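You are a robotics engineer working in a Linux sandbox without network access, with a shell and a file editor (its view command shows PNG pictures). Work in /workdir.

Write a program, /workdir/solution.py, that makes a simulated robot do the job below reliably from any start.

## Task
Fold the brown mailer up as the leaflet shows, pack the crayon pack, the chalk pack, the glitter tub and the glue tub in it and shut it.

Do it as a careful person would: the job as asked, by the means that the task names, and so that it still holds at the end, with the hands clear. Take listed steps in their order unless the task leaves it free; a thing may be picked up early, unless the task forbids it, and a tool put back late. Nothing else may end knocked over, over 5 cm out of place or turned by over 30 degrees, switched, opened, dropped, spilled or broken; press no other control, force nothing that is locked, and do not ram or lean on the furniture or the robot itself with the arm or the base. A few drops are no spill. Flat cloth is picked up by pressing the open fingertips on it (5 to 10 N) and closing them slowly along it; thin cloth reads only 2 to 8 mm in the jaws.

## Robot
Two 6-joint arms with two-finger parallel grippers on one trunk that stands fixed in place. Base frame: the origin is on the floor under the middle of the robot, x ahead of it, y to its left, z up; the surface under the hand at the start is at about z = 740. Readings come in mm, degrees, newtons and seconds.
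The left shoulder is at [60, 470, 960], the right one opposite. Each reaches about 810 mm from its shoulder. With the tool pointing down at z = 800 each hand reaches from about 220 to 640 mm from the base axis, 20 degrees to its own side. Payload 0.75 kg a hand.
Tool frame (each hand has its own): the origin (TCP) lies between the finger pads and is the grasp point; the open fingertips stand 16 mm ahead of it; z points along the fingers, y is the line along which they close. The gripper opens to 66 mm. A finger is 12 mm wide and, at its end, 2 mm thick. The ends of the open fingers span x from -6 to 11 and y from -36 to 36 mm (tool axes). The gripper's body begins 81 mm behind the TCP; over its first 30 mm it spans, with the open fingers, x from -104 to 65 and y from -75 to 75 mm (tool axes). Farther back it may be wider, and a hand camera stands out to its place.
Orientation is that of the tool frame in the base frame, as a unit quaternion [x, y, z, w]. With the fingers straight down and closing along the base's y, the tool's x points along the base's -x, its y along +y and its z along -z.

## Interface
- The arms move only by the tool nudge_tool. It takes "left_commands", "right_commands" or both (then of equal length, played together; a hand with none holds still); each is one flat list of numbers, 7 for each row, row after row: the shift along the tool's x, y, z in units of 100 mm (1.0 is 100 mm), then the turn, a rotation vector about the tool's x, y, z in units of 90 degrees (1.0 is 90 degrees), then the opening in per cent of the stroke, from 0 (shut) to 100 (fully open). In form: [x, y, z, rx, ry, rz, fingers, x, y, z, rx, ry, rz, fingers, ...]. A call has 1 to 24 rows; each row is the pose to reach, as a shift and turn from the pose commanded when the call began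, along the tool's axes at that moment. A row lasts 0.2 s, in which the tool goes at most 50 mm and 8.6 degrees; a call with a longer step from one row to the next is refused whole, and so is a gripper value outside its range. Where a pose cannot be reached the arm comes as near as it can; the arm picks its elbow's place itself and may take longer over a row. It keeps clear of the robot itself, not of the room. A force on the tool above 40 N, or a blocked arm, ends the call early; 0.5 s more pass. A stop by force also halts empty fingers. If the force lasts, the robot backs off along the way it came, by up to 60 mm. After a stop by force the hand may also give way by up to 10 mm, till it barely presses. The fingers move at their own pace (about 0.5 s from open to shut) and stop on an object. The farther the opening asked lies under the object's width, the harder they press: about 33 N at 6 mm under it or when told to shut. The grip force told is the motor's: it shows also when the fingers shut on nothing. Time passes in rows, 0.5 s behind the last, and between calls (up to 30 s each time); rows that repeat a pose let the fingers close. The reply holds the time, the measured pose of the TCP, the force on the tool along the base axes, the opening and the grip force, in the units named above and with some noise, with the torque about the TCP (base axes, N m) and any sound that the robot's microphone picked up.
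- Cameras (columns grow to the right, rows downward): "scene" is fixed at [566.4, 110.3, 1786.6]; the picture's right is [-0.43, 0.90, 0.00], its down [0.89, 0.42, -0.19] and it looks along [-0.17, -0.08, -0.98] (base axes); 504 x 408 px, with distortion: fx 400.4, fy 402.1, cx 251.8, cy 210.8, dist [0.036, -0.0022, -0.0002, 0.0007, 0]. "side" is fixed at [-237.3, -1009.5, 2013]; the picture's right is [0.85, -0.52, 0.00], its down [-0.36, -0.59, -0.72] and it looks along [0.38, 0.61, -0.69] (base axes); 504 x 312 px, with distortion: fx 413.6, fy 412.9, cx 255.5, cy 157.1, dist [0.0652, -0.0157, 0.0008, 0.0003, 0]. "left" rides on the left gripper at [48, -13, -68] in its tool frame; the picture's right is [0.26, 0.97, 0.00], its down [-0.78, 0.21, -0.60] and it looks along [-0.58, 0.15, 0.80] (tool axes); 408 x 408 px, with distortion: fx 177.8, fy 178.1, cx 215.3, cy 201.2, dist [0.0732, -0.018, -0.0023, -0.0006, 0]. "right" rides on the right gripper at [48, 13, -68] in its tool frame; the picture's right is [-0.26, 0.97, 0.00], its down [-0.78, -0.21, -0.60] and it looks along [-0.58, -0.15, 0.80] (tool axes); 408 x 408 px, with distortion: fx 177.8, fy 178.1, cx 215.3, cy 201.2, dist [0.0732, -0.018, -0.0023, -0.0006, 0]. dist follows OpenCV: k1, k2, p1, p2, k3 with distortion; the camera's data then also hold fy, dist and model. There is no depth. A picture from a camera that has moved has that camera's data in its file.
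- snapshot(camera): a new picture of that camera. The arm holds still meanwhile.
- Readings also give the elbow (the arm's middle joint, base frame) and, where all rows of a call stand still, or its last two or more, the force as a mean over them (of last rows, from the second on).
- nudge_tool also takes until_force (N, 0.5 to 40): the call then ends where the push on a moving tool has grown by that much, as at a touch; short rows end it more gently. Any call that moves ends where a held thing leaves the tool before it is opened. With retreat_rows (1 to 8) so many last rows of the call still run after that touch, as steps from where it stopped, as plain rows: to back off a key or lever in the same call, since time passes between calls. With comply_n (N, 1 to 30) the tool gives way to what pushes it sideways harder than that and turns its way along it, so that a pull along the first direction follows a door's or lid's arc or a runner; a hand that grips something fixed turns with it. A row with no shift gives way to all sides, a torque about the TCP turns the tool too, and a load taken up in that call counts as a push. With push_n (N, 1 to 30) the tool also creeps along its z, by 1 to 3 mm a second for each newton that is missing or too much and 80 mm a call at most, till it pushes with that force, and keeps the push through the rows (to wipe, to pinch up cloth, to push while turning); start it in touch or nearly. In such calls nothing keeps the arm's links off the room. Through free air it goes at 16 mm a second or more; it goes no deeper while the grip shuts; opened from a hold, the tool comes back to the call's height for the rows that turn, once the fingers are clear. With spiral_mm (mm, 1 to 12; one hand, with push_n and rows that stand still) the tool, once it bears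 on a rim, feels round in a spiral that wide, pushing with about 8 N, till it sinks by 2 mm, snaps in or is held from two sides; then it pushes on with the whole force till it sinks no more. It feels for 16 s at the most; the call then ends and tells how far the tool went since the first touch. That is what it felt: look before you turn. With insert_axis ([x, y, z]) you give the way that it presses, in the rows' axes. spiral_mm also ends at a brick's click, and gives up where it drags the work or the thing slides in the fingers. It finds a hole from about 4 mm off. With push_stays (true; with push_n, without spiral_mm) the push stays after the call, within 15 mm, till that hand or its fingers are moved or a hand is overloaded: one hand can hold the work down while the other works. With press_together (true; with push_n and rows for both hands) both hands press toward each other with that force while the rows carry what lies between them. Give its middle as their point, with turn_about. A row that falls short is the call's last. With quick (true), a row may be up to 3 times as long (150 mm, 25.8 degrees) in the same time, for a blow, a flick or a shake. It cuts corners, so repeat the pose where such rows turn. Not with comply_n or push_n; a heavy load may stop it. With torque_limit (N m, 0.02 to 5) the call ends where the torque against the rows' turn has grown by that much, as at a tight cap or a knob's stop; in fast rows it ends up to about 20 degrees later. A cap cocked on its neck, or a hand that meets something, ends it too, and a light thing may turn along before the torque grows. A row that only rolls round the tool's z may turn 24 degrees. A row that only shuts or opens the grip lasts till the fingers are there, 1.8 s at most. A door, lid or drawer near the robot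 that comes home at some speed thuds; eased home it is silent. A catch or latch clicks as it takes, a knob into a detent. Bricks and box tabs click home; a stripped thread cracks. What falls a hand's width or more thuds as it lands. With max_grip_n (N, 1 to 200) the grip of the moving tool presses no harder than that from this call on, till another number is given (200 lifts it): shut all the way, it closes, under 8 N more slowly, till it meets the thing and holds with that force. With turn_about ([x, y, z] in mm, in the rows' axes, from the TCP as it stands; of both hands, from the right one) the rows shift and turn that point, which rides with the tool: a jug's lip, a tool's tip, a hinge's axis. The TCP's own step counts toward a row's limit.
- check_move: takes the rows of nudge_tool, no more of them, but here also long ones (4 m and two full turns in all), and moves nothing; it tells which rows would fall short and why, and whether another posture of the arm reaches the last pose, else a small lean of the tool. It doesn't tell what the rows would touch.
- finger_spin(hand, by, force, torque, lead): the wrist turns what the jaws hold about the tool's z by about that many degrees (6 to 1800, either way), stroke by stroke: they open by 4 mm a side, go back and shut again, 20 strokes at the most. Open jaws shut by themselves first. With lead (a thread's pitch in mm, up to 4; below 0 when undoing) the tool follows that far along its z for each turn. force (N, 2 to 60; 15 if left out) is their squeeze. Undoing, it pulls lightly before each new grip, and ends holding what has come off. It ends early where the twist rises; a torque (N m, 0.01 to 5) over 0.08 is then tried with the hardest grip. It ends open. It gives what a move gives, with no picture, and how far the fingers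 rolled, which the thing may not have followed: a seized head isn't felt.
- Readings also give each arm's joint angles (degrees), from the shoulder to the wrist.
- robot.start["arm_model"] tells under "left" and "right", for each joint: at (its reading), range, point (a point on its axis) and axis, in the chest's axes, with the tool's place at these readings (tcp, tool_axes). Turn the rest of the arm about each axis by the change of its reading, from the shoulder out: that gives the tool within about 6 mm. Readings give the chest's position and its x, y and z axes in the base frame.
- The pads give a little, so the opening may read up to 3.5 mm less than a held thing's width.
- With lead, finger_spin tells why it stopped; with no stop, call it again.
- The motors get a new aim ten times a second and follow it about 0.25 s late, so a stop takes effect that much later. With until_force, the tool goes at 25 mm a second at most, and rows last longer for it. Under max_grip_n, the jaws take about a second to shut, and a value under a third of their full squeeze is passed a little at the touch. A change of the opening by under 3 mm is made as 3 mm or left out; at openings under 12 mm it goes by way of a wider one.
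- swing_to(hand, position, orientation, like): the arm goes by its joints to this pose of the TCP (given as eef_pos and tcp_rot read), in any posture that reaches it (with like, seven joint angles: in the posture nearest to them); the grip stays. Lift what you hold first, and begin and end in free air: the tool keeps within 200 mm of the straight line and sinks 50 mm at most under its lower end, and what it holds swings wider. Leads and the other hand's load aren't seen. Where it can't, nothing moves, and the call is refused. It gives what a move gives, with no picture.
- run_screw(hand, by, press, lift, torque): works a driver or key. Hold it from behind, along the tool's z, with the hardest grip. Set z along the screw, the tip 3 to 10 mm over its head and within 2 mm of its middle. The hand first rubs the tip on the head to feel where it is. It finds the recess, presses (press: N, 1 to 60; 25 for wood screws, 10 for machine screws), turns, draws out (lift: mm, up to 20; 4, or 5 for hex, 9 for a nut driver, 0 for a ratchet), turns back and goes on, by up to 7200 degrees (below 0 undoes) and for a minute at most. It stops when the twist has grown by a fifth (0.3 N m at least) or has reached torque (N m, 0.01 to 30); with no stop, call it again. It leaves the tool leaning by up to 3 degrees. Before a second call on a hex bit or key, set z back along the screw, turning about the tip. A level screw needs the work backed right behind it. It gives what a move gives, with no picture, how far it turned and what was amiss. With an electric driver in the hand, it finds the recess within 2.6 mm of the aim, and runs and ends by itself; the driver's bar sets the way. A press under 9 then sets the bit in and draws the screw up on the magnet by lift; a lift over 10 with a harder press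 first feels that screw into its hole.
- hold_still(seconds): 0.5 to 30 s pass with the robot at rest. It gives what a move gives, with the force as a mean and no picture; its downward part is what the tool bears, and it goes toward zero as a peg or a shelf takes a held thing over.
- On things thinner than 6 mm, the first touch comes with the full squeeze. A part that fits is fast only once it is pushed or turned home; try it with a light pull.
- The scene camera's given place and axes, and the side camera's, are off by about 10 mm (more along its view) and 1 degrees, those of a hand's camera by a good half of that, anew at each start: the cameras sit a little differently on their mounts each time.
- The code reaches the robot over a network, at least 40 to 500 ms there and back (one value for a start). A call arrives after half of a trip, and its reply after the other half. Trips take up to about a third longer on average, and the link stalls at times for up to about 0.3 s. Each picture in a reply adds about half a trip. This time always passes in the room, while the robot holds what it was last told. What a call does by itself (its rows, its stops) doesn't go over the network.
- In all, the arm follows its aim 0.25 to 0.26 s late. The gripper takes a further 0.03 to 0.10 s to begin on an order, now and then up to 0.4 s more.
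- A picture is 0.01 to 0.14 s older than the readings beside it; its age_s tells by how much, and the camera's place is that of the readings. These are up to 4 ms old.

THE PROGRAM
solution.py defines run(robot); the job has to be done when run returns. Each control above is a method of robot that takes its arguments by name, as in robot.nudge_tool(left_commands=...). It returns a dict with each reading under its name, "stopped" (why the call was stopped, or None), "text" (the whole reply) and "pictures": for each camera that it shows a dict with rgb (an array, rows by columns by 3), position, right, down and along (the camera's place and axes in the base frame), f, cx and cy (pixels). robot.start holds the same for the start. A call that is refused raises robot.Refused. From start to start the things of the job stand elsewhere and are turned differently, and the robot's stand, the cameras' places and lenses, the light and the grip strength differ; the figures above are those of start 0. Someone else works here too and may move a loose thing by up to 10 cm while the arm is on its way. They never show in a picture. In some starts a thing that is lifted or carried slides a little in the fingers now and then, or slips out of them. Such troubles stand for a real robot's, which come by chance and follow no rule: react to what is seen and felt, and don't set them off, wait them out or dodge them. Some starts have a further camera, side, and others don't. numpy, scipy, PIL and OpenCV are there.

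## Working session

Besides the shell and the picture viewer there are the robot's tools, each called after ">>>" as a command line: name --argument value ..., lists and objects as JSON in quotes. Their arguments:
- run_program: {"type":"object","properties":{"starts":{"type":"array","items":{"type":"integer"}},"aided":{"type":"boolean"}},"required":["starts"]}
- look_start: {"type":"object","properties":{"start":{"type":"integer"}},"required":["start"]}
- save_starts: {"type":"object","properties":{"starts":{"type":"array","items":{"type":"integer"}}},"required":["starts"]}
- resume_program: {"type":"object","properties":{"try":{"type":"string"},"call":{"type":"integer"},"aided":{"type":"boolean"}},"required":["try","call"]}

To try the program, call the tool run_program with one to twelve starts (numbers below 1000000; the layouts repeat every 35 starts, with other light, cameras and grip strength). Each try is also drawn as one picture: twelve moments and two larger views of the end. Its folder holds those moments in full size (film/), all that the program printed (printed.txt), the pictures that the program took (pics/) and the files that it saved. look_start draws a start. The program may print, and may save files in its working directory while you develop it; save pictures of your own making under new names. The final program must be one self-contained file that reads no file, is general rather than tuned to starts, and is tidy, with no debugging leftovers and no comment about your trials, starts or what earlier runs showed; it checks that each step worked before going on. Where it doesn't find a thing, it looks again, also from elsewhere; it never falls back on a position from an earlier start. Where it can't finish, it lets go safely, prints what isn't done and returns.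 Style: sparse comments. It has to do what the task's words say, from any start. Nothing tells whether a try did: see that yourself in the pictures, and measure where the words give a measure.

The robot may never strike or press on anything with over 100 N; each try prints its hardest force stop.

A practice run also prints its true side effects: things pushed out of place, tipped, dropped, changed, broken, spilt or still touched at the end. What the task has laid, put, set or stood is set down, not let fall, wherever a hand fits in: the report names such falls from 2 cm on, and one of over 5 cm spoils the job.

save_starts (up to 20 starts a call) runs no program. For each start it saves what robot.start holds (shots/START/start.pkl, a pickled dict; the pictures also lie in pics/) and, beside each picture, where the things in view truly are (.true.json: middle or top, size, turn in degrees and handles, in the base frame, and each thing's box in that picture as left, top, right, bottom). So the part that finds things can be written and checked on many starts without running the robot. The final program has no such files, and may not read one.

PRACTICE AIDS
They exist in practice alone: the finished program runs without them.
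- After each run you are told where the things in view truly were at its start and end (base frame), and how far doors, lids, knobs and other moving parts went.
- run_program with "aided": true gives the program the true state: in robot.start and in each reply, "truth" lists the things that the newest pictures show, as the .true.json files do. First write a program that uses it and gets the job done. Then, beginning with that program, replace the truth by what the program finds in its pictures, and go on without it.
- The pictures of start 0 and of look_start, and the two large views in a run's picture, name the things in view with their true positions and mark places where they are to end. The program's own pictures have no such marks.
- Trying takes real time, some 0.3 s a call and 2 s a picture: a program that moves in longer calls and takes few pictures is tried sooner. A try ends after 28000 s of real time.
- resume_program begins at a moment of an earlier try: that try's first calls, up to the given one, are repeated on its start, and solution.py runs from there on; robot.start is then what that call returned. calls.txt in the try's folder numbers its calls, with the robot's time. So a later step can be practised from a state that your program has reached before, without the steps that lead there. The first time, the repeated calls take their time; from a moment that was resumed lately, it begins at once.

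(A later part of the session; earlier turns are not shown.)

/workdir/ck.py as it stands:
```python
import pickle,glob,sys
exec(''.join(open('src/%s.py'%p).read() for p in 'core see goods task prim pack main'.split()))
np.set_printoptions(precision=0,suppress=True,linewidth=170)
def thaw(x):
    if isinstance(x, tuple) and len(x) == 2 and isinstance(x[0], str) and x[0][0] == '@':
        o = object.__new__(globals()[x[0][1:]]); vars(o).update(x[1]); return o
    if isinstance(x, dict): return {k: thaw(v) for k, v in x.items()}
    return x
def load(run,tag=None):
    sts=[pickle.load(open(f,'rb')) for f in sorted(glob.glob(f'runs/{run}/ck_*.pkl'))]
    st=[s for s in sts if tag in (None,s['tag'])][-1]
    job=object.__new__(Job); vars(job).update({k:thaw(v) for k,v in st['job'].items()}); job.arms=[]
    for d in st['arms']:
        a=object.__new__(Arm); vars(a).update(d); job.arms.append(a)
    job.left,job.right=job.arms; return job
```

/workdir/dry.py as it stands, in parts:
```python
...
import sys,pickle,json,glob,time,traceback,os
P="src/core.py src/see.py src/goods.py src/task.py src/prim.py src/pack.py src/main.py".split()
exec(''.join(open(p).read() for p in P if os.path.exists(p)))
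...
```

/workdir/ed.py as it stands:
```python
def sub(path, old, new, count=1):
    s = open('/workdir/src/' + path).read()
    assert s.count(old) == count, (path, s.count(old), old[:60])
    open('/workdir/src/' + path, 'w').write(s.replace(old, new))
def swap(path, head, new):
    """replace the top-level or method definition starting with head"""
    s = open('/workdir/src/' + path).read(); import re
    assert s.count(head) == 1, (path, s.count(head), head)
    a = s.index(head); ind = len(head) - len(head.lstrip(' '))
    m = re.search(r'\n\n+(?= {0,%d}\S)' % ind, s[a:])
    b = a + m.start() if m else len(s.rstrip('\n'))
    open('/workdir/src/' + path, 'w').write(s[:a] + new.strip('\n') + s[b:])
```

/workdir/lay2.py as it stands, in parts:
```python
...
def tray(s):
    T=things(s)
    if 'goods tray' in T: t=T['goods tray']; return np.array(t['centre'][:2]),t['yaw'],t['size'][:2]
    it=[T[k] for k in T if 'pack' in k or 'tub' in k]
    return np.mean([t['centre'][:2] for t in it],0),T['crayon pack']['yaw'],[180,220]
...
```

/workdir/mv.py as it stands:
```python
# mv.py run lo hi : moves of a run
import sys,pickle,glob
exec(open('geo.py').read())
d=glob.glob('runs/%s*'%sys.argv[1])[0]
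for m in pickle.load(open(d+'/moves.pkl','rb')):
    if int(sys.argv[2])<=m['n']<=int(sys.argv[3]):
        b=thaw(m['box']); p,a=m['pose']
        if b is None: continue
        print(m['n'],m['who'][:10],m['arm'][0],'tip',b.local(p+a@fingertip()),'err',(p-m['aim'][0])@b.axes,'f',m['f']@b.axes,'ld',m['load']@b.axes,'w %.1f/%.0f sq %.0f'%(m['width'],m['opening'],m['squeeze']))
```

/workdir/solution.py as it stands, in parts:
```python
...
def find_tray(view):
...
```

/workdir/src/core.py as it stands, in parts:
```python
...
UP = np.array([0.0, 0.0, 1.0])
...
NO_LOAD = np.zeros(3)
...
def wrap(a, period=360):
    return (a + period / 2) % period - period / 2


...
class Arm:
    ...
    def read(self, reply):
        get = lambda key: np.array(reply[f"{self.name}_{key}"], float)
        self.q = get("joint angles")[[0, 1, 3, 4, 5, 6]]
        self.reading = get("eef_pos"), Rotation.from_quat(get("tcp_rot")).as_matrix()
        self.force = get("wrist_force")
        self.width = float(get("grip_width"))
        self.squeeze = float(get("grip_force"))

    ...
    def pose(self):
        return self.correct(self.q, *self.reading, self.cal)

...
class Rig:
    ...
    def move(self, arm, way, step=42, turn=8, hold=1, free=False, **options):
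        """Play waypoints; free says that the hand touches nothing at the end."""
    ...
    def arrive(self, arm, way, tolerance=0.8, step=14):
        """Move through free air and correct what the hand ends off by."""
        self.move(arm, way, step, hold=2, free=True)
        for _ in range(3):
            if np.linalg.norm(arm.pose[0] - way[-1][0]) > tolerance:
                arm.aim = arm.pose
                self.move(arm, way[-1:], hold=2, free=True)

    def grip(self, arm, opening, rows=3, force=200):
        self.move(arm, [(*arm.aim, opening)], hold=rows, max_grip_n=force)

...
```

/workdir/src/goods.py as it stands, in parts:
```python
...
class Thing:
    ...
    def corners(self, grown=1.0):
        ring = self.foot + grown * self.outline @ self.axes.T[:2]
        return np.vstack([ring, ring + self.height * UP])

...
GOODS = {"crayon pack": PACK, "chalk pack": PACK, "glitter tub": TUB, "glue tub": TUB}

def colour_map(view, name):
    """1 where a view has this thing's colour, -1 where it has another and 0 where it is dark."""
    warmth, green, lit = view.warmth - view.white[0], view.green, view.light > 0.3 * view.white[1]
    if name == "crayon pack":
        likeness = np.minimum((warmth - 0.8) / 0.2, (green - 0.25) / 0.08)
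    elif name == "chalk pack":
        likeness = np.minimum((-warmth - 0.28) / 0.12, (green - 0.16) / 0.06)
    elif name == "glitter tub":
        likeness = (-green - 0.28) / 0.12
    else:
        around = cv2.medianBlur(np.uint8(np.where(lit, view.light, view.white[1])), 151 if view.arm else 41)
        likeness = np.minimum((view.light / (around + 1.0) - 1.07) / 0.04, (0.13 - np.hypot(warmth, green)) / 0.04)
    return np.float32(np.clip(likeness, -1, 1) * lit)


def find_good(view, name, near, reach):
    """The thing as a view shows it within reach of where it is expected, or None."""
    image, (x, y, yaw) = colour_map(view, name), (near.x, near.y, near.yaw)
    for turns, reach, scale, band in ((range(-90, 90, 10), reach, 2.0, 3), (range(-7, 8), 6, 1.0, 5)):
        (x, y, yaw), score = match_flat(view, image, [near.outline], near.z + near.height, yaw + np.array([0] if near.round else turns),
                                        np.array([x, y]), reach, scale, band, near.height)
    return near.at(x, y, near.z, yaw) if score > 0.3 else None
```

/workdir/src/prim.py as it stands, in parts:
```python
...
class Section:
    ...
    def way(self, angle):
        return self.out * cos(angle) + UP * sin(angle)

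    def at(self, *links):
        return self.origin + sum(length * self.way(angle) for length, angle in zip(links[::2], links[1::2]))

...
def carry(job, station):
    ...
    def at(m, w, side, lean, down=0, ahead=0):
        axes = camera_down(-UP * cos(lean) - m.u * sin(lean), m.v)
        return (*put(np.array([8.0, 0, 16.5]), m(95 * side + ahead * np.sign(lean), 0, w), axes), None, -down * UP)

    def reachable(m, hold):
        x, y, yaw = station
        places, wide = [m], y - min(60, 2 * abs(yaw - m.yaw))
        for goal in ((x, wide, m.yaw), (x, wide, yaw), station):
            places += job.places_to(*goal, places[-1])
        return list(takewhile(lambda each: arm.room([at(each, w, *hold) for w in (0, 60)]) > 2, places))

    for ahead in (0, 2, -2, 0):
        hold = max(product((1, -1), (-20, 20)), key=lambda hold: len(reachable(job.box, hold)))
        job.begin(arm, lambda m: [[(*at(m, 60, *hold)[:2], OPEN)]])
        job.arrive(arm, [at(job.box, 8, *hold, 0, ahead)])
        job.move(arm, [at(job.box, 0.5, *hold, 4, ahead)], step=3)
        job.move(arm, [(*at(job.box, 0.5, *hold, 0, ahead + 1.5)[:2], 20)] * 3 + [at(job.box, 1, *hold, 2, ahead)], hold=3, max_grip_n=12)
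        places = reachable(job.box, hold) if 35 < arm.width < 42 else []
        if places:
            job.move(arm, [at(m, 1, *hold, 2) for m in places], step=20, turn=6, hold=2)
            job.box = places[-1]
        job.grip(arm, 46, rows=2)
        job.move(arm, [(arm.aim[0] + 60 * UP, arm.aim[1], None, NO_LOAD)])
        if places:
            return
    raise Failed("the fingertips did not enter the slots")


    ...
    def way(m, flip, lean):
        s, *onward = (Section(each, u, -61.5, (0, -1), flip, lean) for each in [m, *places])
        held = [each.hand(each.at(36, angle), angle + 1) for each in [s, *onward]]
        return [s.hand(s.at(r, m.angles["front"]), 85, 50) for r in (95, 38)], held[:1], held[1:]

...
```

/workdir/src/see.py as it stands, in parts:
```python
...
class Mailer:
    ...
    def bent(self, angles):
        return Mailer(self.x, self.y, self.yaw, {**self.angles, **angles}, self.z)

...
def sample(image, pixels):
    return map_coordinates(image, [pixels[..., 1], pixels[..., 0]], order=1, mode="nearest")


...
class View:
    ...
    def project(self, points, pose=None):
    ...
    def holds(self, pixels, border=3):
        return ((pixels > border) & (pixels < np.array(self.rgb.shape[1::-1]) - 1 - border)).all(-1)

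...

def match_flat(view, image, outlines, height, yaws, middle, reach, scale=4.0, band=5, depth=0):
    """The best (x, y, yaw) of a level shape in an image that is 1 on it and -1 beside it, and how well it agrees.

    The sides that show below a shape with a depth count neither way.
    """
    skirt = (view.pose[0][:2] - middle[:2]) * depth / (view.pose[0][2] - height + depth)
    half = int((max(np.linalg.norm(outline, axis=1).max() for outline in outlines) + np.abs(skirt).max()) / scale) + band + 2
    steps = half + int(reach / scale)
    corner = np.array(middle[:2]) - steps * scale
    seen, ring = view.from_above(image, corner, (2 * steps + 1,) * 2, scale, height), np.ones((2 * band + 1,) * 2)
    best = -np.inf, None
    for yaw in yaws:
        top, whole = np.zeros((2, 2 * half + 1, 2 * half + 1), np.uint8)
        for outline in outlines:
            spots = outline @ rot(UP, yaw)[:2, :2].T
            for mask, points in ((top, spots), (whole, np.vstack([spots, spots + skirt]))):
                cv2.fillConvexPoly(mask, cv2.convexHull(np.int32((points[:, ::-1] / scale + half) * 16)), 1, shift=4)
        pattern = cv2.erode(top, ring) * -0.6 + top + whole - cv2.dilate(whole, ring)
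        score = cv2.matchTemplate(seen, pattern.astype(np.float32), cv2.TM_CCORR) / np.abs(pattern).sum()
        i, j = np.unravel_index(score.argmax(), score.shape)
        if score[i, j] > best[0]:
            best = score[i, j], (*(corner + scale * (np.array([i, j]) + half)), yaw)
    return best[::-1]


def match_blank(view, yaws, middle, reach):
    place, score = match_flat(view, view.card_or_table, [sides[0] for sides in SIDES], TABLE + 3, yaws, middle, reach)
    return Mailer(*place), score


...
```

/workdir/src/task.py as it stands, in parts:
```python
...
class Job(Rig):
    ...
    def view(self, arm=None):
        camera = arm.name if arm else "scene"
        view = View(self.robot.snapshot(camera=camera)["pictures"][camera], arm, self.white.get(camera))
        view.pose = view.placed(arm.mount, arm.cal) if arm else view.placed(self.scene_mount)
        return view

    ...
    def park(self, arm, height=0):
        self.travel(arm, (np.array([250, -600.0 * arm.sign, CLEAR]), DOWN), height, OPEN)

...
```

```bash
cd /workdir; for s in 3 8 20 12; do echo == $s; python3 mv.py 091_start$s 39 80 | grep "/20 " | cut -c1-150; done
```

```text
== 3
45 carry l tip [98.8 -0.3  6.1] err [ 0.4 -0.4  3.3] f [-6.3 -2.3  1.9] ld [ 0.  0. -2.] w 32.4/20 sq 0
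56 carry l tip [98.   0.5  7.1] err [1.6 0.4 4.4] f [-6.3 -3.3 -0.3] ld [ 0.  0. -2.] w 32.4/20 sq 0
67 carry l tip [101.4   0.    5.6] err [ 1.1 -0.   2.8] f [ 2.7  0.9 -0.1] ld [ 0.  0. -2.] w 22.3/20 sq 0
79 carry l tip [97.3  2.8  5.9] err [-1.1  2.8  3.2] f [-5.4 -3.1 -0.6] ld [ 0.  0. -2.] w 27.9/20 sq 0
== 8
45 carry l tip [-97.2   2.3   2.4] err [ 1.1  2.3 -0.4] f [ 2.5  4.  -1.5] ld [ 0.  0. -2.] w 42.3/20 sq 0
56 carry l tip [-96.1   0.7   4.3] err [0.2 0.7 1.6] f [-0.6 -0.5 -1.3] ld [ 0.  0. -2.] w 42.3/20 sq 0
67 carry l tip [-100.    -0.8    3.4] err [ 0.4 -0.8  0.7] f [ 2.5  2.8 -1.7] ld [ 0.  0. -2.] w 45.5/20 sq 1
78 carry l tip [-98.5  -0.    2.8] err [-0.2  0.   0. ] f [ 2.9  4.3 -3.3] ld [ 0.  0. -2.] w 40.6/20 sq 0
79 carry l tip [-52.8 -29.    2.4] err [-0.1  1.2 -0.3] f [ 4.2  7.7 -4.8] ld [ 0.  0. -2.] w 38.1/20 sq 10
== 20
43 carry l tip [99.8  1.1  3.8] err [1.5 1.  1. ] f [-2.  -3.6  0.6] ld [ 0.  0. -2.] w 42.1/20 sq 0
54 carry l tip [98.5  1.2  5.7] err [2.2 1.1 3. ] f [-5.  -8.1  1.6] ld [ 0.  0. -2.] w 30.9/20 sq 0
63 carry l tip [102.    1.1   4.6] err [1.6 1.1 1.8] f [-3.9 -3.9  0.7] ld [ 0.  0. -2.] w 42.6/20 sq 0
71 carry l tip [98.8 -0.2  3.8] err [ 0.4 -0.2  1. ] f [-2.8 -2.9 -4.2] ld [ 0.  0. -2.] w 41.1/20 sq 0
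73 carry l tip [-95.4  88.5   3.2] err [ 3.4 -0.3  0.4] f [ 4.2 10.8 -0.3] ld [ 0.  0. -2.] w 38.0/20 sq 10
== 12
45 carry l tip [-98.5  -0.7   3.5] err [-0.1 -0.7  0.7] f [ 1.4 -2.5  1.9] ld [ 0.  0. -2.] w 42.9/20 sq 0
56 carry l tip [-95.7   2.2   4.8] err [0.7 2.1 2. ] f [0.3 0.1 3.4] ld [ 0.  0. -2.] w 44.8/20 sq 0
67 carry l tip [-100.2   -1.6    3.8] err [ 0.1 -1.5  1.1] f [ 1.6 -0.2  2.5] ld [ 0.  0. -2.] w 39.1/20 sq 0
68 carry l tip [ -65.5 -109.7    3.2] err [-0.6  2.7  0.5] f [-0.   8.2 -0.4] ld [ 0.  0. -2.] w 38.0/20 sq 10
```

```bash
cd /workdir; python3 - <<'E'
exec(open('ed.py').read())
sub('src/prim.py','''        job.arrive(arm, [at(job.box, 8, *hold, 0, ahead)])
        job.move(arm, [at(job.box, 0.5, *hold, 4, ahead)], step=3)
        job.move(arm, [(*at(job.box, 0.5, *hold, 0, ahead + 1.5)[:2], 20)] * 3 + [at(job.box, 1, *hold, 2, ahead)], hold=3, max_grip_n=12)
        places = reachable(job.box, hold) if 35 < arm.width < 42 else []
        if places:
            job.move(arm, [at(m, 1, *hold, 2) for m in places], step=20, turn=6, hold=2)
            job.box = places[-1]
        job.grip(arm, 46, rows=2)
        job.move(arm, [(arm.aim[0] + 60 * UP, arm.aim[1], None, NO_LOAD)])
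        if places:
            return
''','''        job.arrive(arm, [at(job.box, 8, *hold, 0, ahead - 1)])
        job.move(arm, [at(job.box, 0.5, *hold, 4, ahead - 1), at(job.box, 0.3, *hold, 4, ahead + 2.5)], step=3, hold=0)
        job.grip(arm, 20, rows=8, force=12)
        places = reachable(job.box, hold) if holds() else []
        if places:
            job.move(arm, [at(m, 1, *hold, 2) for m in places], step=20, turn=6, hold=2)
            job.box = places[-1]
        lost = places and not holds()
        job.grip(arm, 46, rows=2)
        job.move(arm, [(arm.aim[0] + 60 * UP, arm.aim[1], None, NO_LOAD)])
        if lost:
            job.park(arm)
            job.box = match_blank(job.view(), np.arange(-200, 90, 4), (350, 200), 400)[0].bent(job.box.angles)
        if places:
            return
''')
sub('src/prim.py','''    for ahead in (0, 2, -2, 0):
        hold''','''    holds = lambda: 35 < arm.width < 41
    for ahead in (0, -2, 2, 0):
        hold''')
E
cat > tmp/pk.py <<'E'
exec(open('ck.py').read())
L=pickle.load(open('runs/091_start27/log.pkl','rb'))
ims=[]
for e in L:
    if e['n'] in (476,477,478,479,515,516,523,527,554,555,590,591,598,601,611,612): print(e['n'],e['cam'])
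def crop(e,sz=300):
    im=e['picture']['rgb']
    if e['cam']=='scene':
        v=View(e['picture']); v.pose=e['pose']; c=v.project(np.array([390,200,760.])).astype(int)
        im=im[max(c[1]-60,0):c[1]+60,c[0]-60:c[0]+60]
    return cv2.resize(im,(400,400),interpolation=cv2.INTER_CUBIC)
sel=[e for e in L if (e['n'],e['cam']) in [(478,'left'),(515,'left'),(527,'left'),(554,'left'),(590,'left'),(598,'scene'),(611,'left'),(612,'scene')] or e['n'] in (526,) and e['cam']=='left']
ims=[crop(e) for e in sel][:8]
while len(ims)<8: ims.append(ims[0]*0)
cv2.imwrite('tmp/a.png',np.vstack([np.hstack(ims[:4]),np.hstack(ims[4:])])[...,::-1])
E
python3 tmp/pk.py | tr '\n' ' '
```

```text
478 left 479 scene 515 left 516 scene 523 scene 554 left 555 scene 590 left 591 scene 598 scene 601 left 611 left 612 scene Traceback (most recent call last):
  File "<stdin>", line 2, in <module>
  File "<string>", line 2, in sub
FileNotFoundError: [Errno 2] No such file or directory: '/workdir/src/src/prim.py'
```

View /workdir/tmp/a.png

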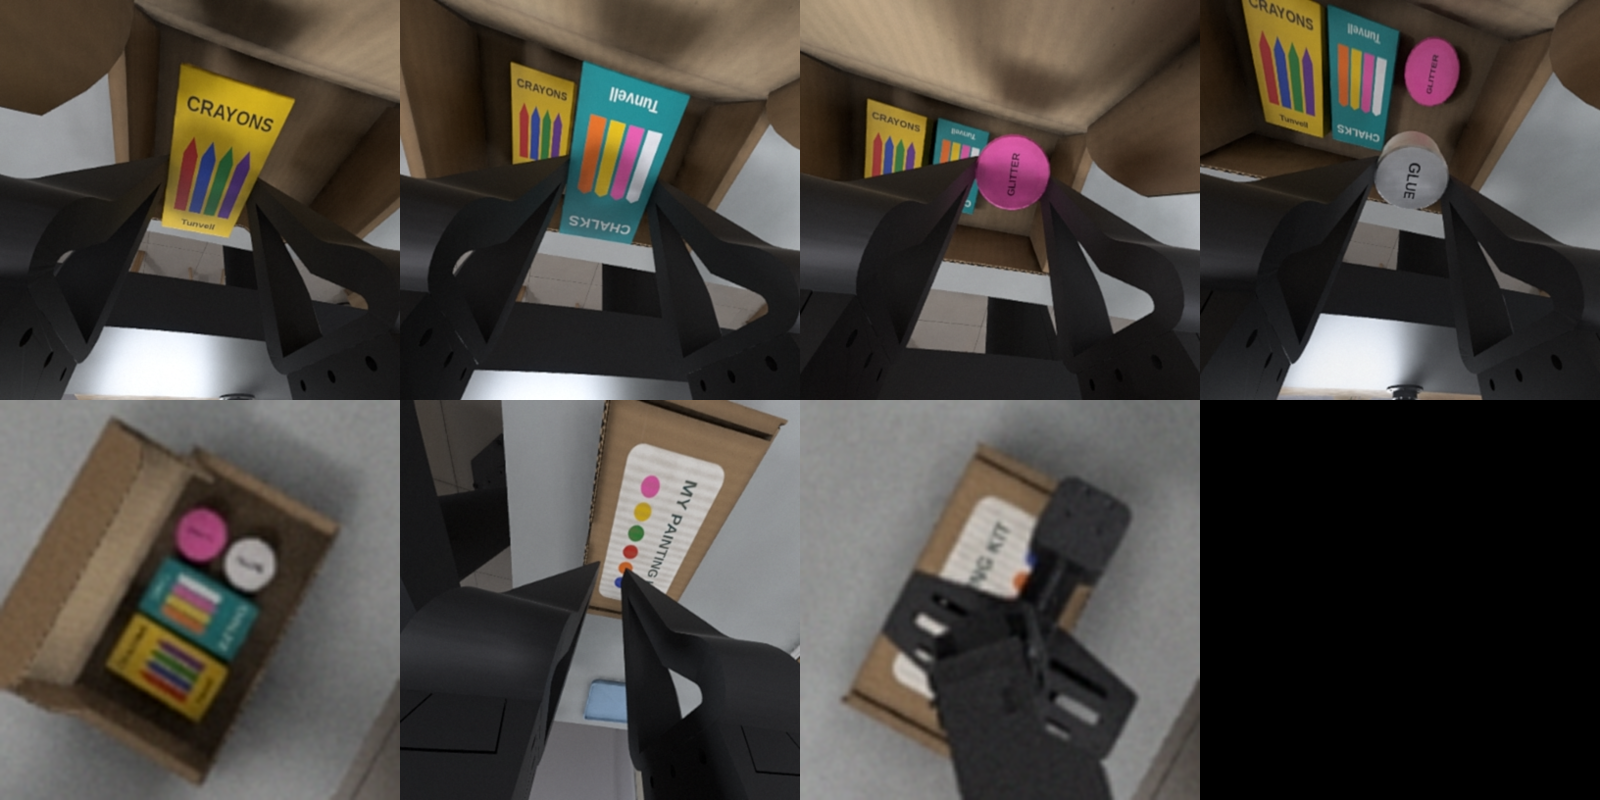

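```bash
cd /workdir; cat ed.py; python3 - <<'E'
exec(open('ed.py').read())
sub('prim.py','''        job.arrive(arm, [at(job.box, 8, *hold, 0, ahead)])
        job.move(arm, [at(job.box, 0.5, *hold, 4, ahead)], step=3)
        job.move(arm, [(*at(job.box, 0.5, *hold, 0, ahead + 1.5)[:2], 20)] * 3 + [at(job.box, 1, *hold, 2, ahead)], hold=3, max_grip_n=12)
        places = reachable(job.box, hold) if 35 < arm.width < 42 else []
        if places:
            job.move(arm, [at(m, 1, *hold, 2) for m in places], step=20, turn=6, hold=2)
            job.box = places[-1]
        job.grip(arm, 46, rows=2)
        job.move(arm, [(arm.aim[0] + 60 * UP, arm.aim[1], None, NO_LOAD)])
        if places:
            return
''','''        job.arrive(arm, [at(job.box, 8, *hold, 0, ahead - 1)])
        job.move(arm, [at(job.box, 0.5, *hold, 4, ahead - 1), at(job.box, 0.3, *hold, 4, ahead + 2.5)], step=3, hold=0)
        job.grip(arm, 20, rows=8, force=12)
        places = reachable(job.box, hold) if holds() else []
        if places:
            job.move(arm, [at(m, 1, *hold, 2) for m in places], step=20, turn=6, hold=2)
            job.box = places[-1]
        lost = places and not holds()
        job.grip(arm, 46, rows=2)
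        job.move(arm, [(arm.aim[0] + 60 * UP, arm.aim[1], None, NO_LOAD)])
        if lost:
            job.park(arm)
            job.box = match_blank(job.view(), np.arange(-200, 90, 4), (350, 200), 400)[0].bent(job.box.angles)
        if places:
            return
''')
sub('prim.py','''    for ahead in (0, 2, -2, 0):
        hold''','''    holds = lambda: 35 < arm.width < 41
    for ahead in (0, -2, 2, 0):
        hold''')
E
ls tmp/*.py *.py | tr '\n' ' '; ls shots/0 shots/0/pics; grep -l find_good *.py tmp/*.py
```

```text
def sub(path, old, new, count=1):
    s = open('/workdir/src/' + path).read()
    assert s.count(old) == count, (path, s.count(old), old[:60])
    open('/workdir/src/' + path, 'w').write(s.replace(old, new))
def swap(path, head, new):
    """replace the top-level or method definition starting with head"""
    s = open('/workdir/src/' + path).read(); import re
    assert s.count(head) == 1, (path, s.count(head), head)
    a = s.index(head); ind = len(head) - len(head.lstrip(' '))
    m = re.search(r'\n\n+(?= {0,%d}\S)' % ind, s[a:])
    b = a + m.start() if m else len(s.rstrip('\n'))
    open('/workdir/src/' + path, 'w').write(s[:a] + new.strip('\n') + s[b:])
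ck.py dq.py dry.py ed.py exp.py geo.py lay.py lay2.py lib0.py mont.py mv.py ov.py rect.py solution.py t.py t1.py t2.py tmp/c.py tmp/c1.py tmp/chk.py tmp/d1.py tmp/d2.py tmp/f1.py tmp/f2.py tmp/f3.py tmp/f4.py tmp/f5.py tmp/f6.py tmp/f7.py tmp/g1.py tmp/g2.py tmp/g3.py tmp/g4.py tmp/g5.py tmp/kp.py tmp/lay3.py tmp/lay4.py tmp/pk.py tmp/s1.py tmp/s2.py tmp/s3.py tmp/s4.py tmp/t.py tmp/tab.py tmp/v1.py view.py shots/0:
pics
start.pkl

shots/0/pics:
000_left.json
000_left.png
000_left.true.json
000_right.json
000_right.png
000_right.true.json
000_scene.json
000_scene.png
000_scene.true.json
000_side.json
000_side.png
000_side.true.json
dry.py
solution.py
```

```bash
cd /workdir; cat > tg.py <<'E'
# tg.py : goods detection on logged views
exec(open('ck.py').read())
import collections
def views(run):
    for e in pickle.load(open(f'runs/{run}/log.pkl','rb')):
        if not any(k in e['truth'] for k in GOODS): continue
        v=View(e['picture'],None,e['white']); v.pose=e['pose']; v.arm=None if e['cam']=='scene' else True
        yield e,v
SC=[]
_mf=match_flat
def match_flat(*a):
    r=_mf(*a); SC.append(r[1]); return r
for run in sys.argv[2:]:
  for e,v in views(run):
    if e['n']<int(sys.argv[1]): continue
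    out=[]
    for k,kind in GOODS.items():
        T=e['truth'].get(k)
        if not T: continue
        c=np.array(T['centre'],float)
        if v.arm and np.linalg.norm(c-v.pose[0])>260: continue
        near=kind.at(c[0]+7,c[1]-6,c[2]-kind.height/2,T['yaw']+8)
        t=find_good(v,k,near,24 if v.arm else 150)
        out.append('%s %.2f %s'%(k[:3],SC[-1],'None' if not t else '%.0f,%.0f,%.0f'%(*(t.foot[:2]-c[:2]),0 if t.round else wrap(t.yaw-T['yaw'],180))))
    if out: print(e['n'],e['cam'][0],' | '.join(out))
E
python3 - <<'E'
exec(open('/workdir/ed.py').read())
swap('goods.py','def colour_map(','''
def colour_map(view, name):
    """1 where a view has this thing's colour, -1 where it has another and 0 where it shows the robot's black."""
    warmth, green, lit = view.warmth - view.white[0], view.green, view.light > 0.3 * view.white[1]
    if name == "crayon pack":
        likeness = np.minimum((warmth - 0.7) / 0.2, (green - 0.24) / 0.08)
    elif name == "chalk pack":
        likeness = np.minimum((-warmth - 0.24) / 0.12, (green - 0.14) / 0.06)
    elif name == "glitter tub":
        likeness = (-green - 0.28) / 0.12
    else:
        around = cv2.medianBlur(np.uint8(np.where(lit | (warmth > 0.25), view.light, view.white[1])), 151 if view.arm else 41)
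        likeness = np.minimum((view.light / (around + 1.0) - 1.07) / 0.04, (0.13 - np.hypot(warmth, green)) / 0.04)
    return np.float32(np.clip(likeness, -1, 1) * (lit | (np.abs(warmth) > 0.3)))
''')
sub('see.py','scale=4.0, band=5, depth=0):','scale=4.0, band=5, depth=0, inner=0.4):')
sub('see.py','cv2.erode(top, ring) * -0.6','cv2.erode(top, ring) * (inner - 1.0)')
sub('see.py','''    The sides that show below a shape with a depth count neither way.''','''    The sides that show below a shape with a depth count neither way; inner is what its middle counts.''')
sub('goods.py','reach, scale, band, near.height)','reach, scale, band, near.height, 0.1)')
E
python3 tg.py 430 091_start27
```

```text
436 s cra 0.60 1,8,1 | cha 0.67 3,4,-1 | gli 0.88 2,5,0 | glu 0.90 3,4,0
438 r cra 0.81 4,5,-1 | cha 0.74 4,4,-1 | gli 0.17 None | glu 0.18 None
450 l cra 0.75 4,2,1
462 s cra 0.57 3,3,0 | cha 0.68 3,5,-1 | gli 0.88 2,5,0 | glu 0.90 3,4,0
463 s cra 0.57 3,3,0 | cha 0.67 2,5,-1 | gli 0.88 2,5,0 | glu 0.90 3,4,0
466 s cra 0.58 3,3,0 | cha 0.67 3,4,-1 | gli 0.88 2,5,0 | glu 0.90 3,4,0
469 l cra 0.76 3,0,0
478 l cra 0.71 2,1,0
479 s cra 0.25 None | cha 0.68 3,4,-1 | gli 0.88 2,5,0 | glu 0.90 3,4,0
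488 s cra 0.42 1,2,3 | cha 0.67 3,4,-1 | gli 0.88 2,5,0 | glu 0.90 3,4,0
492 s cra 0.41 2,3,4 | cha 0.67 3,4,-1 | gli 0.88 2,5,0 | glu 0.90 2,4,0
494 r cha 0.86 5,3,-1 | gli 0.17 None | glu 0.17 None
505 l cha 0.74 4,2,0
515 l cra 0.62 1,2,0 | cha 0.67 2,1,1
516 s cra 0.25 None | cha 0.23 None | gli 0.88 2,5,0 | glu 0.90 3,4,0
523 s cra 0.40 0,1,0 | cha 0.57 1,4,-1 | gli 0.88 2,5,0 | glu 0.90 3,4,0
530 s cra 0.37 0,0,0 | cha 0.58 2,4,-1 | gli 0.88 2,5,0 | glu 0.90 3,4,0
533 r gli 0.96 4,5,0 | glu 0.91 2,5,0
544 l gli 0.93 4,2,0
554 l cra 0.47 12,2,-1 | cha 0.47 1,2,1 | gli 0.82 2,2,0
555 s cra 0.39 4,7,-1 | cha 0.25 None | gli 0.45 4,2,0 | glu 0.89 2,4,0
563 s cra 0.41 0,3,0 | cha 0.54 2,3,-2 | gli 0.63 2,2,0 | glu 0.89 2,4,0
567 s cra 0.41 1,3,5 | cha 0.53 2,3,-2 | gli 0.65 2,2,0 | glu 0.89 2,4,0
569 r glu 0.93 4,5,0
581 l cha 0.01 None | gli 0.00 None | glu 0.81 3,0,0
590 l cra 0.67 2,1,0 | cha 0.78 2,2,0 | gli 0.91 2,1,0 | glu 0.37 -2,9,0
591 s cra 0.35 4,6,-1 | cha 0.20 None | gli 0.40 4,0,0 | glu 0.50 -50,-115,0
598 s cra 0.45 0,3,0 | cha 0.47 1,2,-2 | gli 0.62 2,2,0 | glu 0.80 2,3,0
602 s cra 0.44 2,3,5 | cha 0.53 2,2,-2 | gli 0.61 2,1,0 | glu 0.80 2,3,0
611 l cra 0.13 None | cha 0.04 None | glu 0.31 -11,2,0
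612 s cra 0.24 None | cha 0.24 None | gli 0.27 None | glu 0.37 -68,-84,0
618 s cra 0.08 None | cha 0.03 None | gli 0.24 None | glu 0.35 1,-1,0
619 s cra 0.08 None | cha 0.04 None | gli 0.23 None | glu 0.34 1,-1,0
621 l cra 0.14 None | cha 0.06 None | gli 0.38 -7,11,0 | glu 0.40 19,-4,0
622 s cra 0.22 None | cha 0.22 None | gli 0.28 None | glu 0.37 1,-1,0
631 l cra 0.13 None | cha 0.09 None | glu 0.43 2,-30,0
632 s cra 0.22 None | cha 0.22 None | gli 0.28 None | glu 0.42 44,4,0
633 l cra 0.13 None | cha 0.09 None | glu 0.43 2,-30,0
634 s cra 0.22 None | cha 0.22 None | gli 0.29 None | glu 0.38 -71,-83,0
```

```bash
cd /workdir; python3 - <<'E'
exec(open('/workdir/ed.py').read())
sub('see.py','''        pattern = cv2.erode(top, ring) * (inner - 1.0) + top + whole - cv2.dilate(whole, ring)
        score = cv2.matchTemplate(seen, pattern.astype(np.float32), cv2.TM_CCORR) / np.abs(pattern).sum()
''','''        on, beside = top + cv2.erode(top, ring) * (inner - 1.0), cv2.dilate(whole, ring) - whole
        score = cv2.matchTemplate(seen, np.float32(on / on.sum() - beside / beside.sum()), cv2.TM_CCORR) / 2
''')
E
python3 tg.py 476 091_start27 | awk '{print}' | cut -c1-110 | head -24; cat > ts.py <<'E'
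# ts.py : blank, tray and goods in the saved starts
exec(open('ck.py').read())
import json
SC=[]
_mf=match_flat
def match_flat(*a):
    r=_mf(*a); SC.append(r[1]); return r
R={k:[] for k in ['blank','tray',*GOODS]}
for s in range(35):
    st=pickle.load(open(f'shots/{s}/start.pkl','rb')); v=View(st['pictures']['scene'])
    T=json.load(open(f'shots/{s}/pics/000_scene.true.json')); T={t['name']:t for t in (T if isinstance(T,list) else T['things'])}
    b,sc=match_blank(v,np.arange(-270,90,4),(350,150),400); t=T['brown mailer']; R['blank'].append((s,sc,np.hypot(b.x-t['centre'][0],b.y-t['centre'][1]),wrap(b.yaw-t['yaw'])))
    try: tray=find_tray(v); R['tray'].append((s,SC[-1],0,0))
    except Failed: R['tray'].append((s,SC[-1],999,0)); continue
    for k,kind in GOODS.items():
        f=find_good(v,k,kind.at(*tray.foot,0),150)
        if k in T: R[k].append((s,SC[-1],np.hypot(*(f.foot[:2]-T[k]['centre'][:2])) if f else 999,0 if kind.round or not f else wrap(f.yaw-T[k]['yaw'],180)))
for k,r in R.items():
    r=np.array(r); print(k,len(r),'scores',np.sort(r[:,1])[[0,1,2,3,len(r)//2]]*100,'bad',[(int(a[0]),round(a[1],2),int(a[2]),int(a[3])) for a in r if a[2]>45 or abs(a[3])>8])
E
python3 ts.py
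```

```text
478 l cra 0.70 2,1,0
479 s cra 0.24 None | cha 0.67 3,4,-1 | gli 0.89 2,5,0 | glu 0.90 3,4,0
488 s cra 0.42 1,2,3 | cha 0.67 3,4,-1 | gli 0.89 2,5,0 | glu 0.90 3,4,0
492 s cra 0.41 2,3,4 | cha 0.67 3,4,-1 | gli 0.89 2,5,0 | glu 0.90 2,4,0
494 r cha 0.86 5,3,-1 | gli 0.14 None | glu 0.14 None
505 l cha 0.74 4,2,0
515 l cra 0.61 1,2,0 | cha 0.66 2,1,1
516 s cra 0.25 None | cha 0.23 None | gli 0.88 2,5,0 | glu 0.89 3,4,0
523 s cra 0.39 0,1,0 | cha 0.57 1,4,-1 | gli 0.89 2,5,0 | glu 0.89 3,4,0
530 s cra 0.37 0,0,0 | cha 0.58 2,4,-1 | gli 0.89 2,5,0 | glu 0.89 3,4,0
533 r gli 0.96 4,5,0 | glu 0.89 2,5,0
544 l gli 0.93 4,2,0
554 l cra 0.48 -1,2,0 | cha 0.47 1,2,1 | gli 0.82 2,2,0
555 s cra 0.39 4,7,-1 | cha 0.25 None | gli 0.45 4,2,0 | glu 0.88 2,4,0
563 s cra 0.41 1,3,5 | cha 0.54 2,3,-2 | gli 0.67 2,2,0 | glu 0.88 2,4,0
567 s cra 0.41 1,3,5 | cha 0.53 2,3,-2 | gli 0.68 2,2,0 | glu 0.88 2,4,0
569 r glu 0.92 4,5,0
581 l cha 0.01 None | gli 0.00 None | glu 0.78 3,0,0
590 l cra 0.67 2,1,0 | cha 0.78 2,2,0 | gli 0.92 2,1,0 | glu 0.29 None
591 s cra 0.35 4,6,-1 | cha 0.21 None | gli 0.40 4,0,0 | glu 0.52 -50,-114,0
598 s cra 0.45 0,3,0 | cha 0.47 1,2,-2 | gli 0.66 2,2,0 | glu 0.80 2,3,0
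602 s cra 0.45 2,3,5 | cha 0.53 2,2,-2 | gli 0.65 2,1,0 | glu 0.80 2,3,0
611 l cra 0.09 None | cha 0.05 None | glu 0.25 None
612 s cra 0.23 None | cha 0.23 None | gli 0.23 None | glu 0.33 35,3,0
blank 35 scores [46. 51. 53. 54. 68.] bad []
tray 35 scores [29. 36. 45. 45. 63.] bad []
crayon pack 35 scores [23. 23. 30. 35. 62.] bad [(14, np.float64(0.3), 999, 0), (15, np.float64(0.4), 8, -10), (17, np.float64(0.23), 999, 0), (34, np.float64(0.23), 999, 0)]
chalk pack 35 scores [23. 36. 38. 39. 64.] bad [(13, np.float64(0.57), 45, 0), (34, np.float64(0.23), 999, 0)]
glitter tub 35 scores [24. 30. 31. 42. 87.] bad [(12, np.float64(0.24), 999, 0), (13, np.float64(0.87), 49, 0), (24, np.float64(0.3), 999, 0)]
glue tub 35 scores [48. 63. 82. 86. 89.] bad [(12, np.float64(0.48), 161, 0), (13, np.float64(0.89), 48, 0), (34, np.float64(0.82), 52, 0)]
```

```bash
cd /workdir; python3 - <<'E'
exec(open('/workdir/ed.py').read())
sub('goods.py','''    return near.at(x, y, near.z, yaw) if score > 0.3 else None
''','''    found = near.at(x, y, near.z, yaw)
    rim = np.vstack([found.corners(size)[len(near.outline):] for size in (0.6, 0.7, 0.8)])
    return found if score > 0.28 and (sample(image, view.project(rim)) > 0).mean() > 0.3 else None
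''')
E
python3 tg.py 476 091_start27 | cut -c1-110 | sed -n '1,4p;7,9p;12,14p;19,30p'; cat dry.py | head -70
```

```text
478 l cra 0.70 2,1,0
479 s cra 0.24 None | cha 0.67 3,4,-1 | gli 0.89 2,5,0 | glu 0.90 3,4,0
488 s cra 0.42 1,2,3 | cha 0.67 3,4,-1 | gli 0.89 2,5,0 | glu 0.90 3,4,0
492 s cra 0.41 2,3,4 | cha 0.67 3,4,-1 | gli 0.89 2,5,0 | glu 0.90 2,4,0
515 l cra 0.61 1,2,0 | cha 0.66 2,1,1
516 s cra 0.25 None | cha 0.23 None | gli 0.88 2,5,0 | glu 0.89 3,4,0
523 s cra 0.39 0,1,0 | cha 0.57 1,4,-1 | gli 0.89 2,5,0 | glu 0.89 3,4,0
544 l gli 0.93 4,2,0
554 l cra 0.48 -1,2,0 | cha 0.47 1,2,1 | gli 0.82 2,2,0
555 s cra 0.39 4,7,-1 | cha 0.25 None | gli 0.45 4,2,0 | glu 0.88 2,4,0
590 l cra 0.67 2,1,0 | cha 0.78 2,2,0 | gli 0.92 2,1,0 | glu 0.29 -2,9,0
591 s cra 0.35 4,6,-1 | cha 0.21 None | gli 0.40 4,0,0 | glu 0.52 -50,-114,0
598 s cra 0.45 0,3,0 | cha 0.47 1,2,-2 | gli 0.66 2,2,0 | glu 0.80 2,3,0
602 s cra 0.45 2,3,5 | cha 0.53 2,2,-2 | gli 0.65 2,1,0 | glu 0.80 2,3,0
611 l cra 0.09 None | cha 0.05 None | glu 0.25 None
612 s cra 0.23 None | cha 0.23 None | gli 0.23 None | glu 0.33 35,3,0
618 s cra 0.05 None | cha 0.00 None | gli 0.13 None | glu 0.37 35,113,0
619 s cra 0.05 None | cha 0.00 None | gli 0.13 None | glu 0.37 34,113,0
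621 l cra 0.09 None | cha 0.02 None | gli 0.17 None | glu 0.35 19,-4,0
622 s cra 0.22 None | cha 0.22 None | gli 0.25 None | glu 0.38 2,-1,0
631 l cra 0.09 None | cha 0.06 None | glu 0.42 2,-29,0
632 s cra 0.21 None | cha 0.21 None | gli 0.20 None | glu 0.45 43,4,0
# kinematic dry run: python3 dry.py [layouts]
import sys,pickle,json,glob,time,traceback,os
P="src/core.py src/see.py src/goods.py src/task.py src/prim.py src/pack.py src/main.py".split()
exec(''.join(open(p).read() for p in P if os.path.exists(p)))
np.set_printoptions(precision=0,suppress=True)
def layout(n):
    T={}
    for f in glob.glob(f'shots/{n}/pics/*.true.json'):
        for t in json.load(open(f))['things']: T[t['name']]=t
    return T
class Fake:
    Refused=KeyError
    def __init__(s,n):
        s.start=pickle.load(open('shots/%d/start.pkl'%n,'rb')); s.r={k:v for k,v in s.start.items() if k!='pictures'}; s.rows=0; s.calls=0
        s.arm={k:Arm(k,s.start) for k in ('left','right')}; s.pose={k:a.reading for k,a in s.arm.items()}; s.r.update(stopped=None,text='click'); s.trace=[]
    def nudge_tool(s,**kw):
        s.calls+=1
        for k in ('left','right'):
            if k+'_commands' in kw:
                rows=np.reshape(kw[k+'_commands'],(-1,7)); s.rows+=len(rows)+2.5; p0,a0=s.pose[k]
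                assert len(rows)<=24 and rows[:,6].max()<=100.001 and rows[:,6].min()>=0
                for r in rows:
                    p,a=p0+a0@r[:3]*100,a0@spin(r[3:6]*90)
                s.pose[k]=p,a; q=s.arm[k].inverse(p,a)
                if q is None: q=s.arm[k].inverse(p+5*unit(s.arm[k].shoulder-p),a)
                s.r.update({k+'_eef_pos':p,k+'_tcp_rot':Rotation.from_matrix(a).as_quat(),k+'_joint angles':[*q[:2],0,*q[2:]],k+'_grip_width':(r[6]*.66+7 if round(r[6]*.66) in (30,36) else max(r[6]*.66,2)) if abs(r[6]*.66-20)>.01 else 38,k+'_wrist_force':[0,0,12]})
        return s.r
    def swing_to(s,**kw): return s.r
TRACE=[]
_cmd=Arm.commands
def cmd(a,rows):
    TRACE.extend((a.name,*r[:3]) for r in rows); return _cmd(a,rows)
Arm.commands=cmd
need=lambda *a:None
Arm.learn_lag=lambda *a:None
LOOKS=[0]
def see(job,arm=None): LOOKS[0]+=1+bool(arm)
Job.view=lambda job,arm=None:None
REAL={}
def find_good(view,name,near,reach): return near if reach<25 else REAL[name]
_tr=transfer
def transfer(job,arm,name,start,goal,tilt):
    INFO.append('%s%s(%.0f %.0f %.0f t%d)'%(name[:3],arm.name[0],goal.x,goal.y,wrap(goal.yaw),tilt) if arm is job.right else '%s t%d'%(name[:3],tilt)); r=_tr(job,arm,name,start,goal,tilt); REAL[name]=job.goods[name]; return r
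INFO=[]
Job.see=see
_merit=Job.merit; BEST=[]
def merit(job,*a):
    m=_merit(job,*a); BEST.append(m); return m
Job.merit=merit
_begin=Job.begin; LOW=[]
def begin(job,arm,way,*c,**k):
    BEST.clear(); out=_begin(job,arm,way,*c,**k); m=_merit(job,arm,out,k.get('shape',{}))
    if m<THR: LOW.append('%s:%.0f'%(sys._getframe(1).f_code.co_name,m))
    return out
Job.begin=begin
THR=1; FIRST=1
def dry(n,verbose=False):
    T=layout(n); robot=Fake(n); job=Job(robot); LOOKS[0]=0; LOW.clear(); TRACE.clear(); job.T=T
    for a in job.arms: a.lag[:]=0; job.park(a,CLEAR)
    m=T['brown mailer']; job.box=Mailer(*m['centre'][:2],m['yaw'])
    t=T.get('goods tray')
    if t: job.tray=Thing(oblong(180,220),13,*t['centre'][:2],t['yaw'])
    else:
        it=[T[k] for k in T if 'pack' in k or 'tub' in k]; job.tray=find_tray(View(robot.start['pictures']['scene']))
    goods=[Thing(oblong(*t['size'][:2]),t['size'][2],*t['centre'][:2],t['yaw'],744) for k,t in T.items() if 'pack' in k or 'tub' in k]
    out=[]; INFO.clear(); REAL.update({k:GOODS[k].at(*T[k]['centre'][:2],744,T[k]['yaw']) for k in GOODS})
    if 'setup' in globals(): setup(job)
    for name,step in STEPS[FIRST:]:
        r0=robot.rows; k0=len(TRACE); t0=time.time()
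        try: step(job)
```

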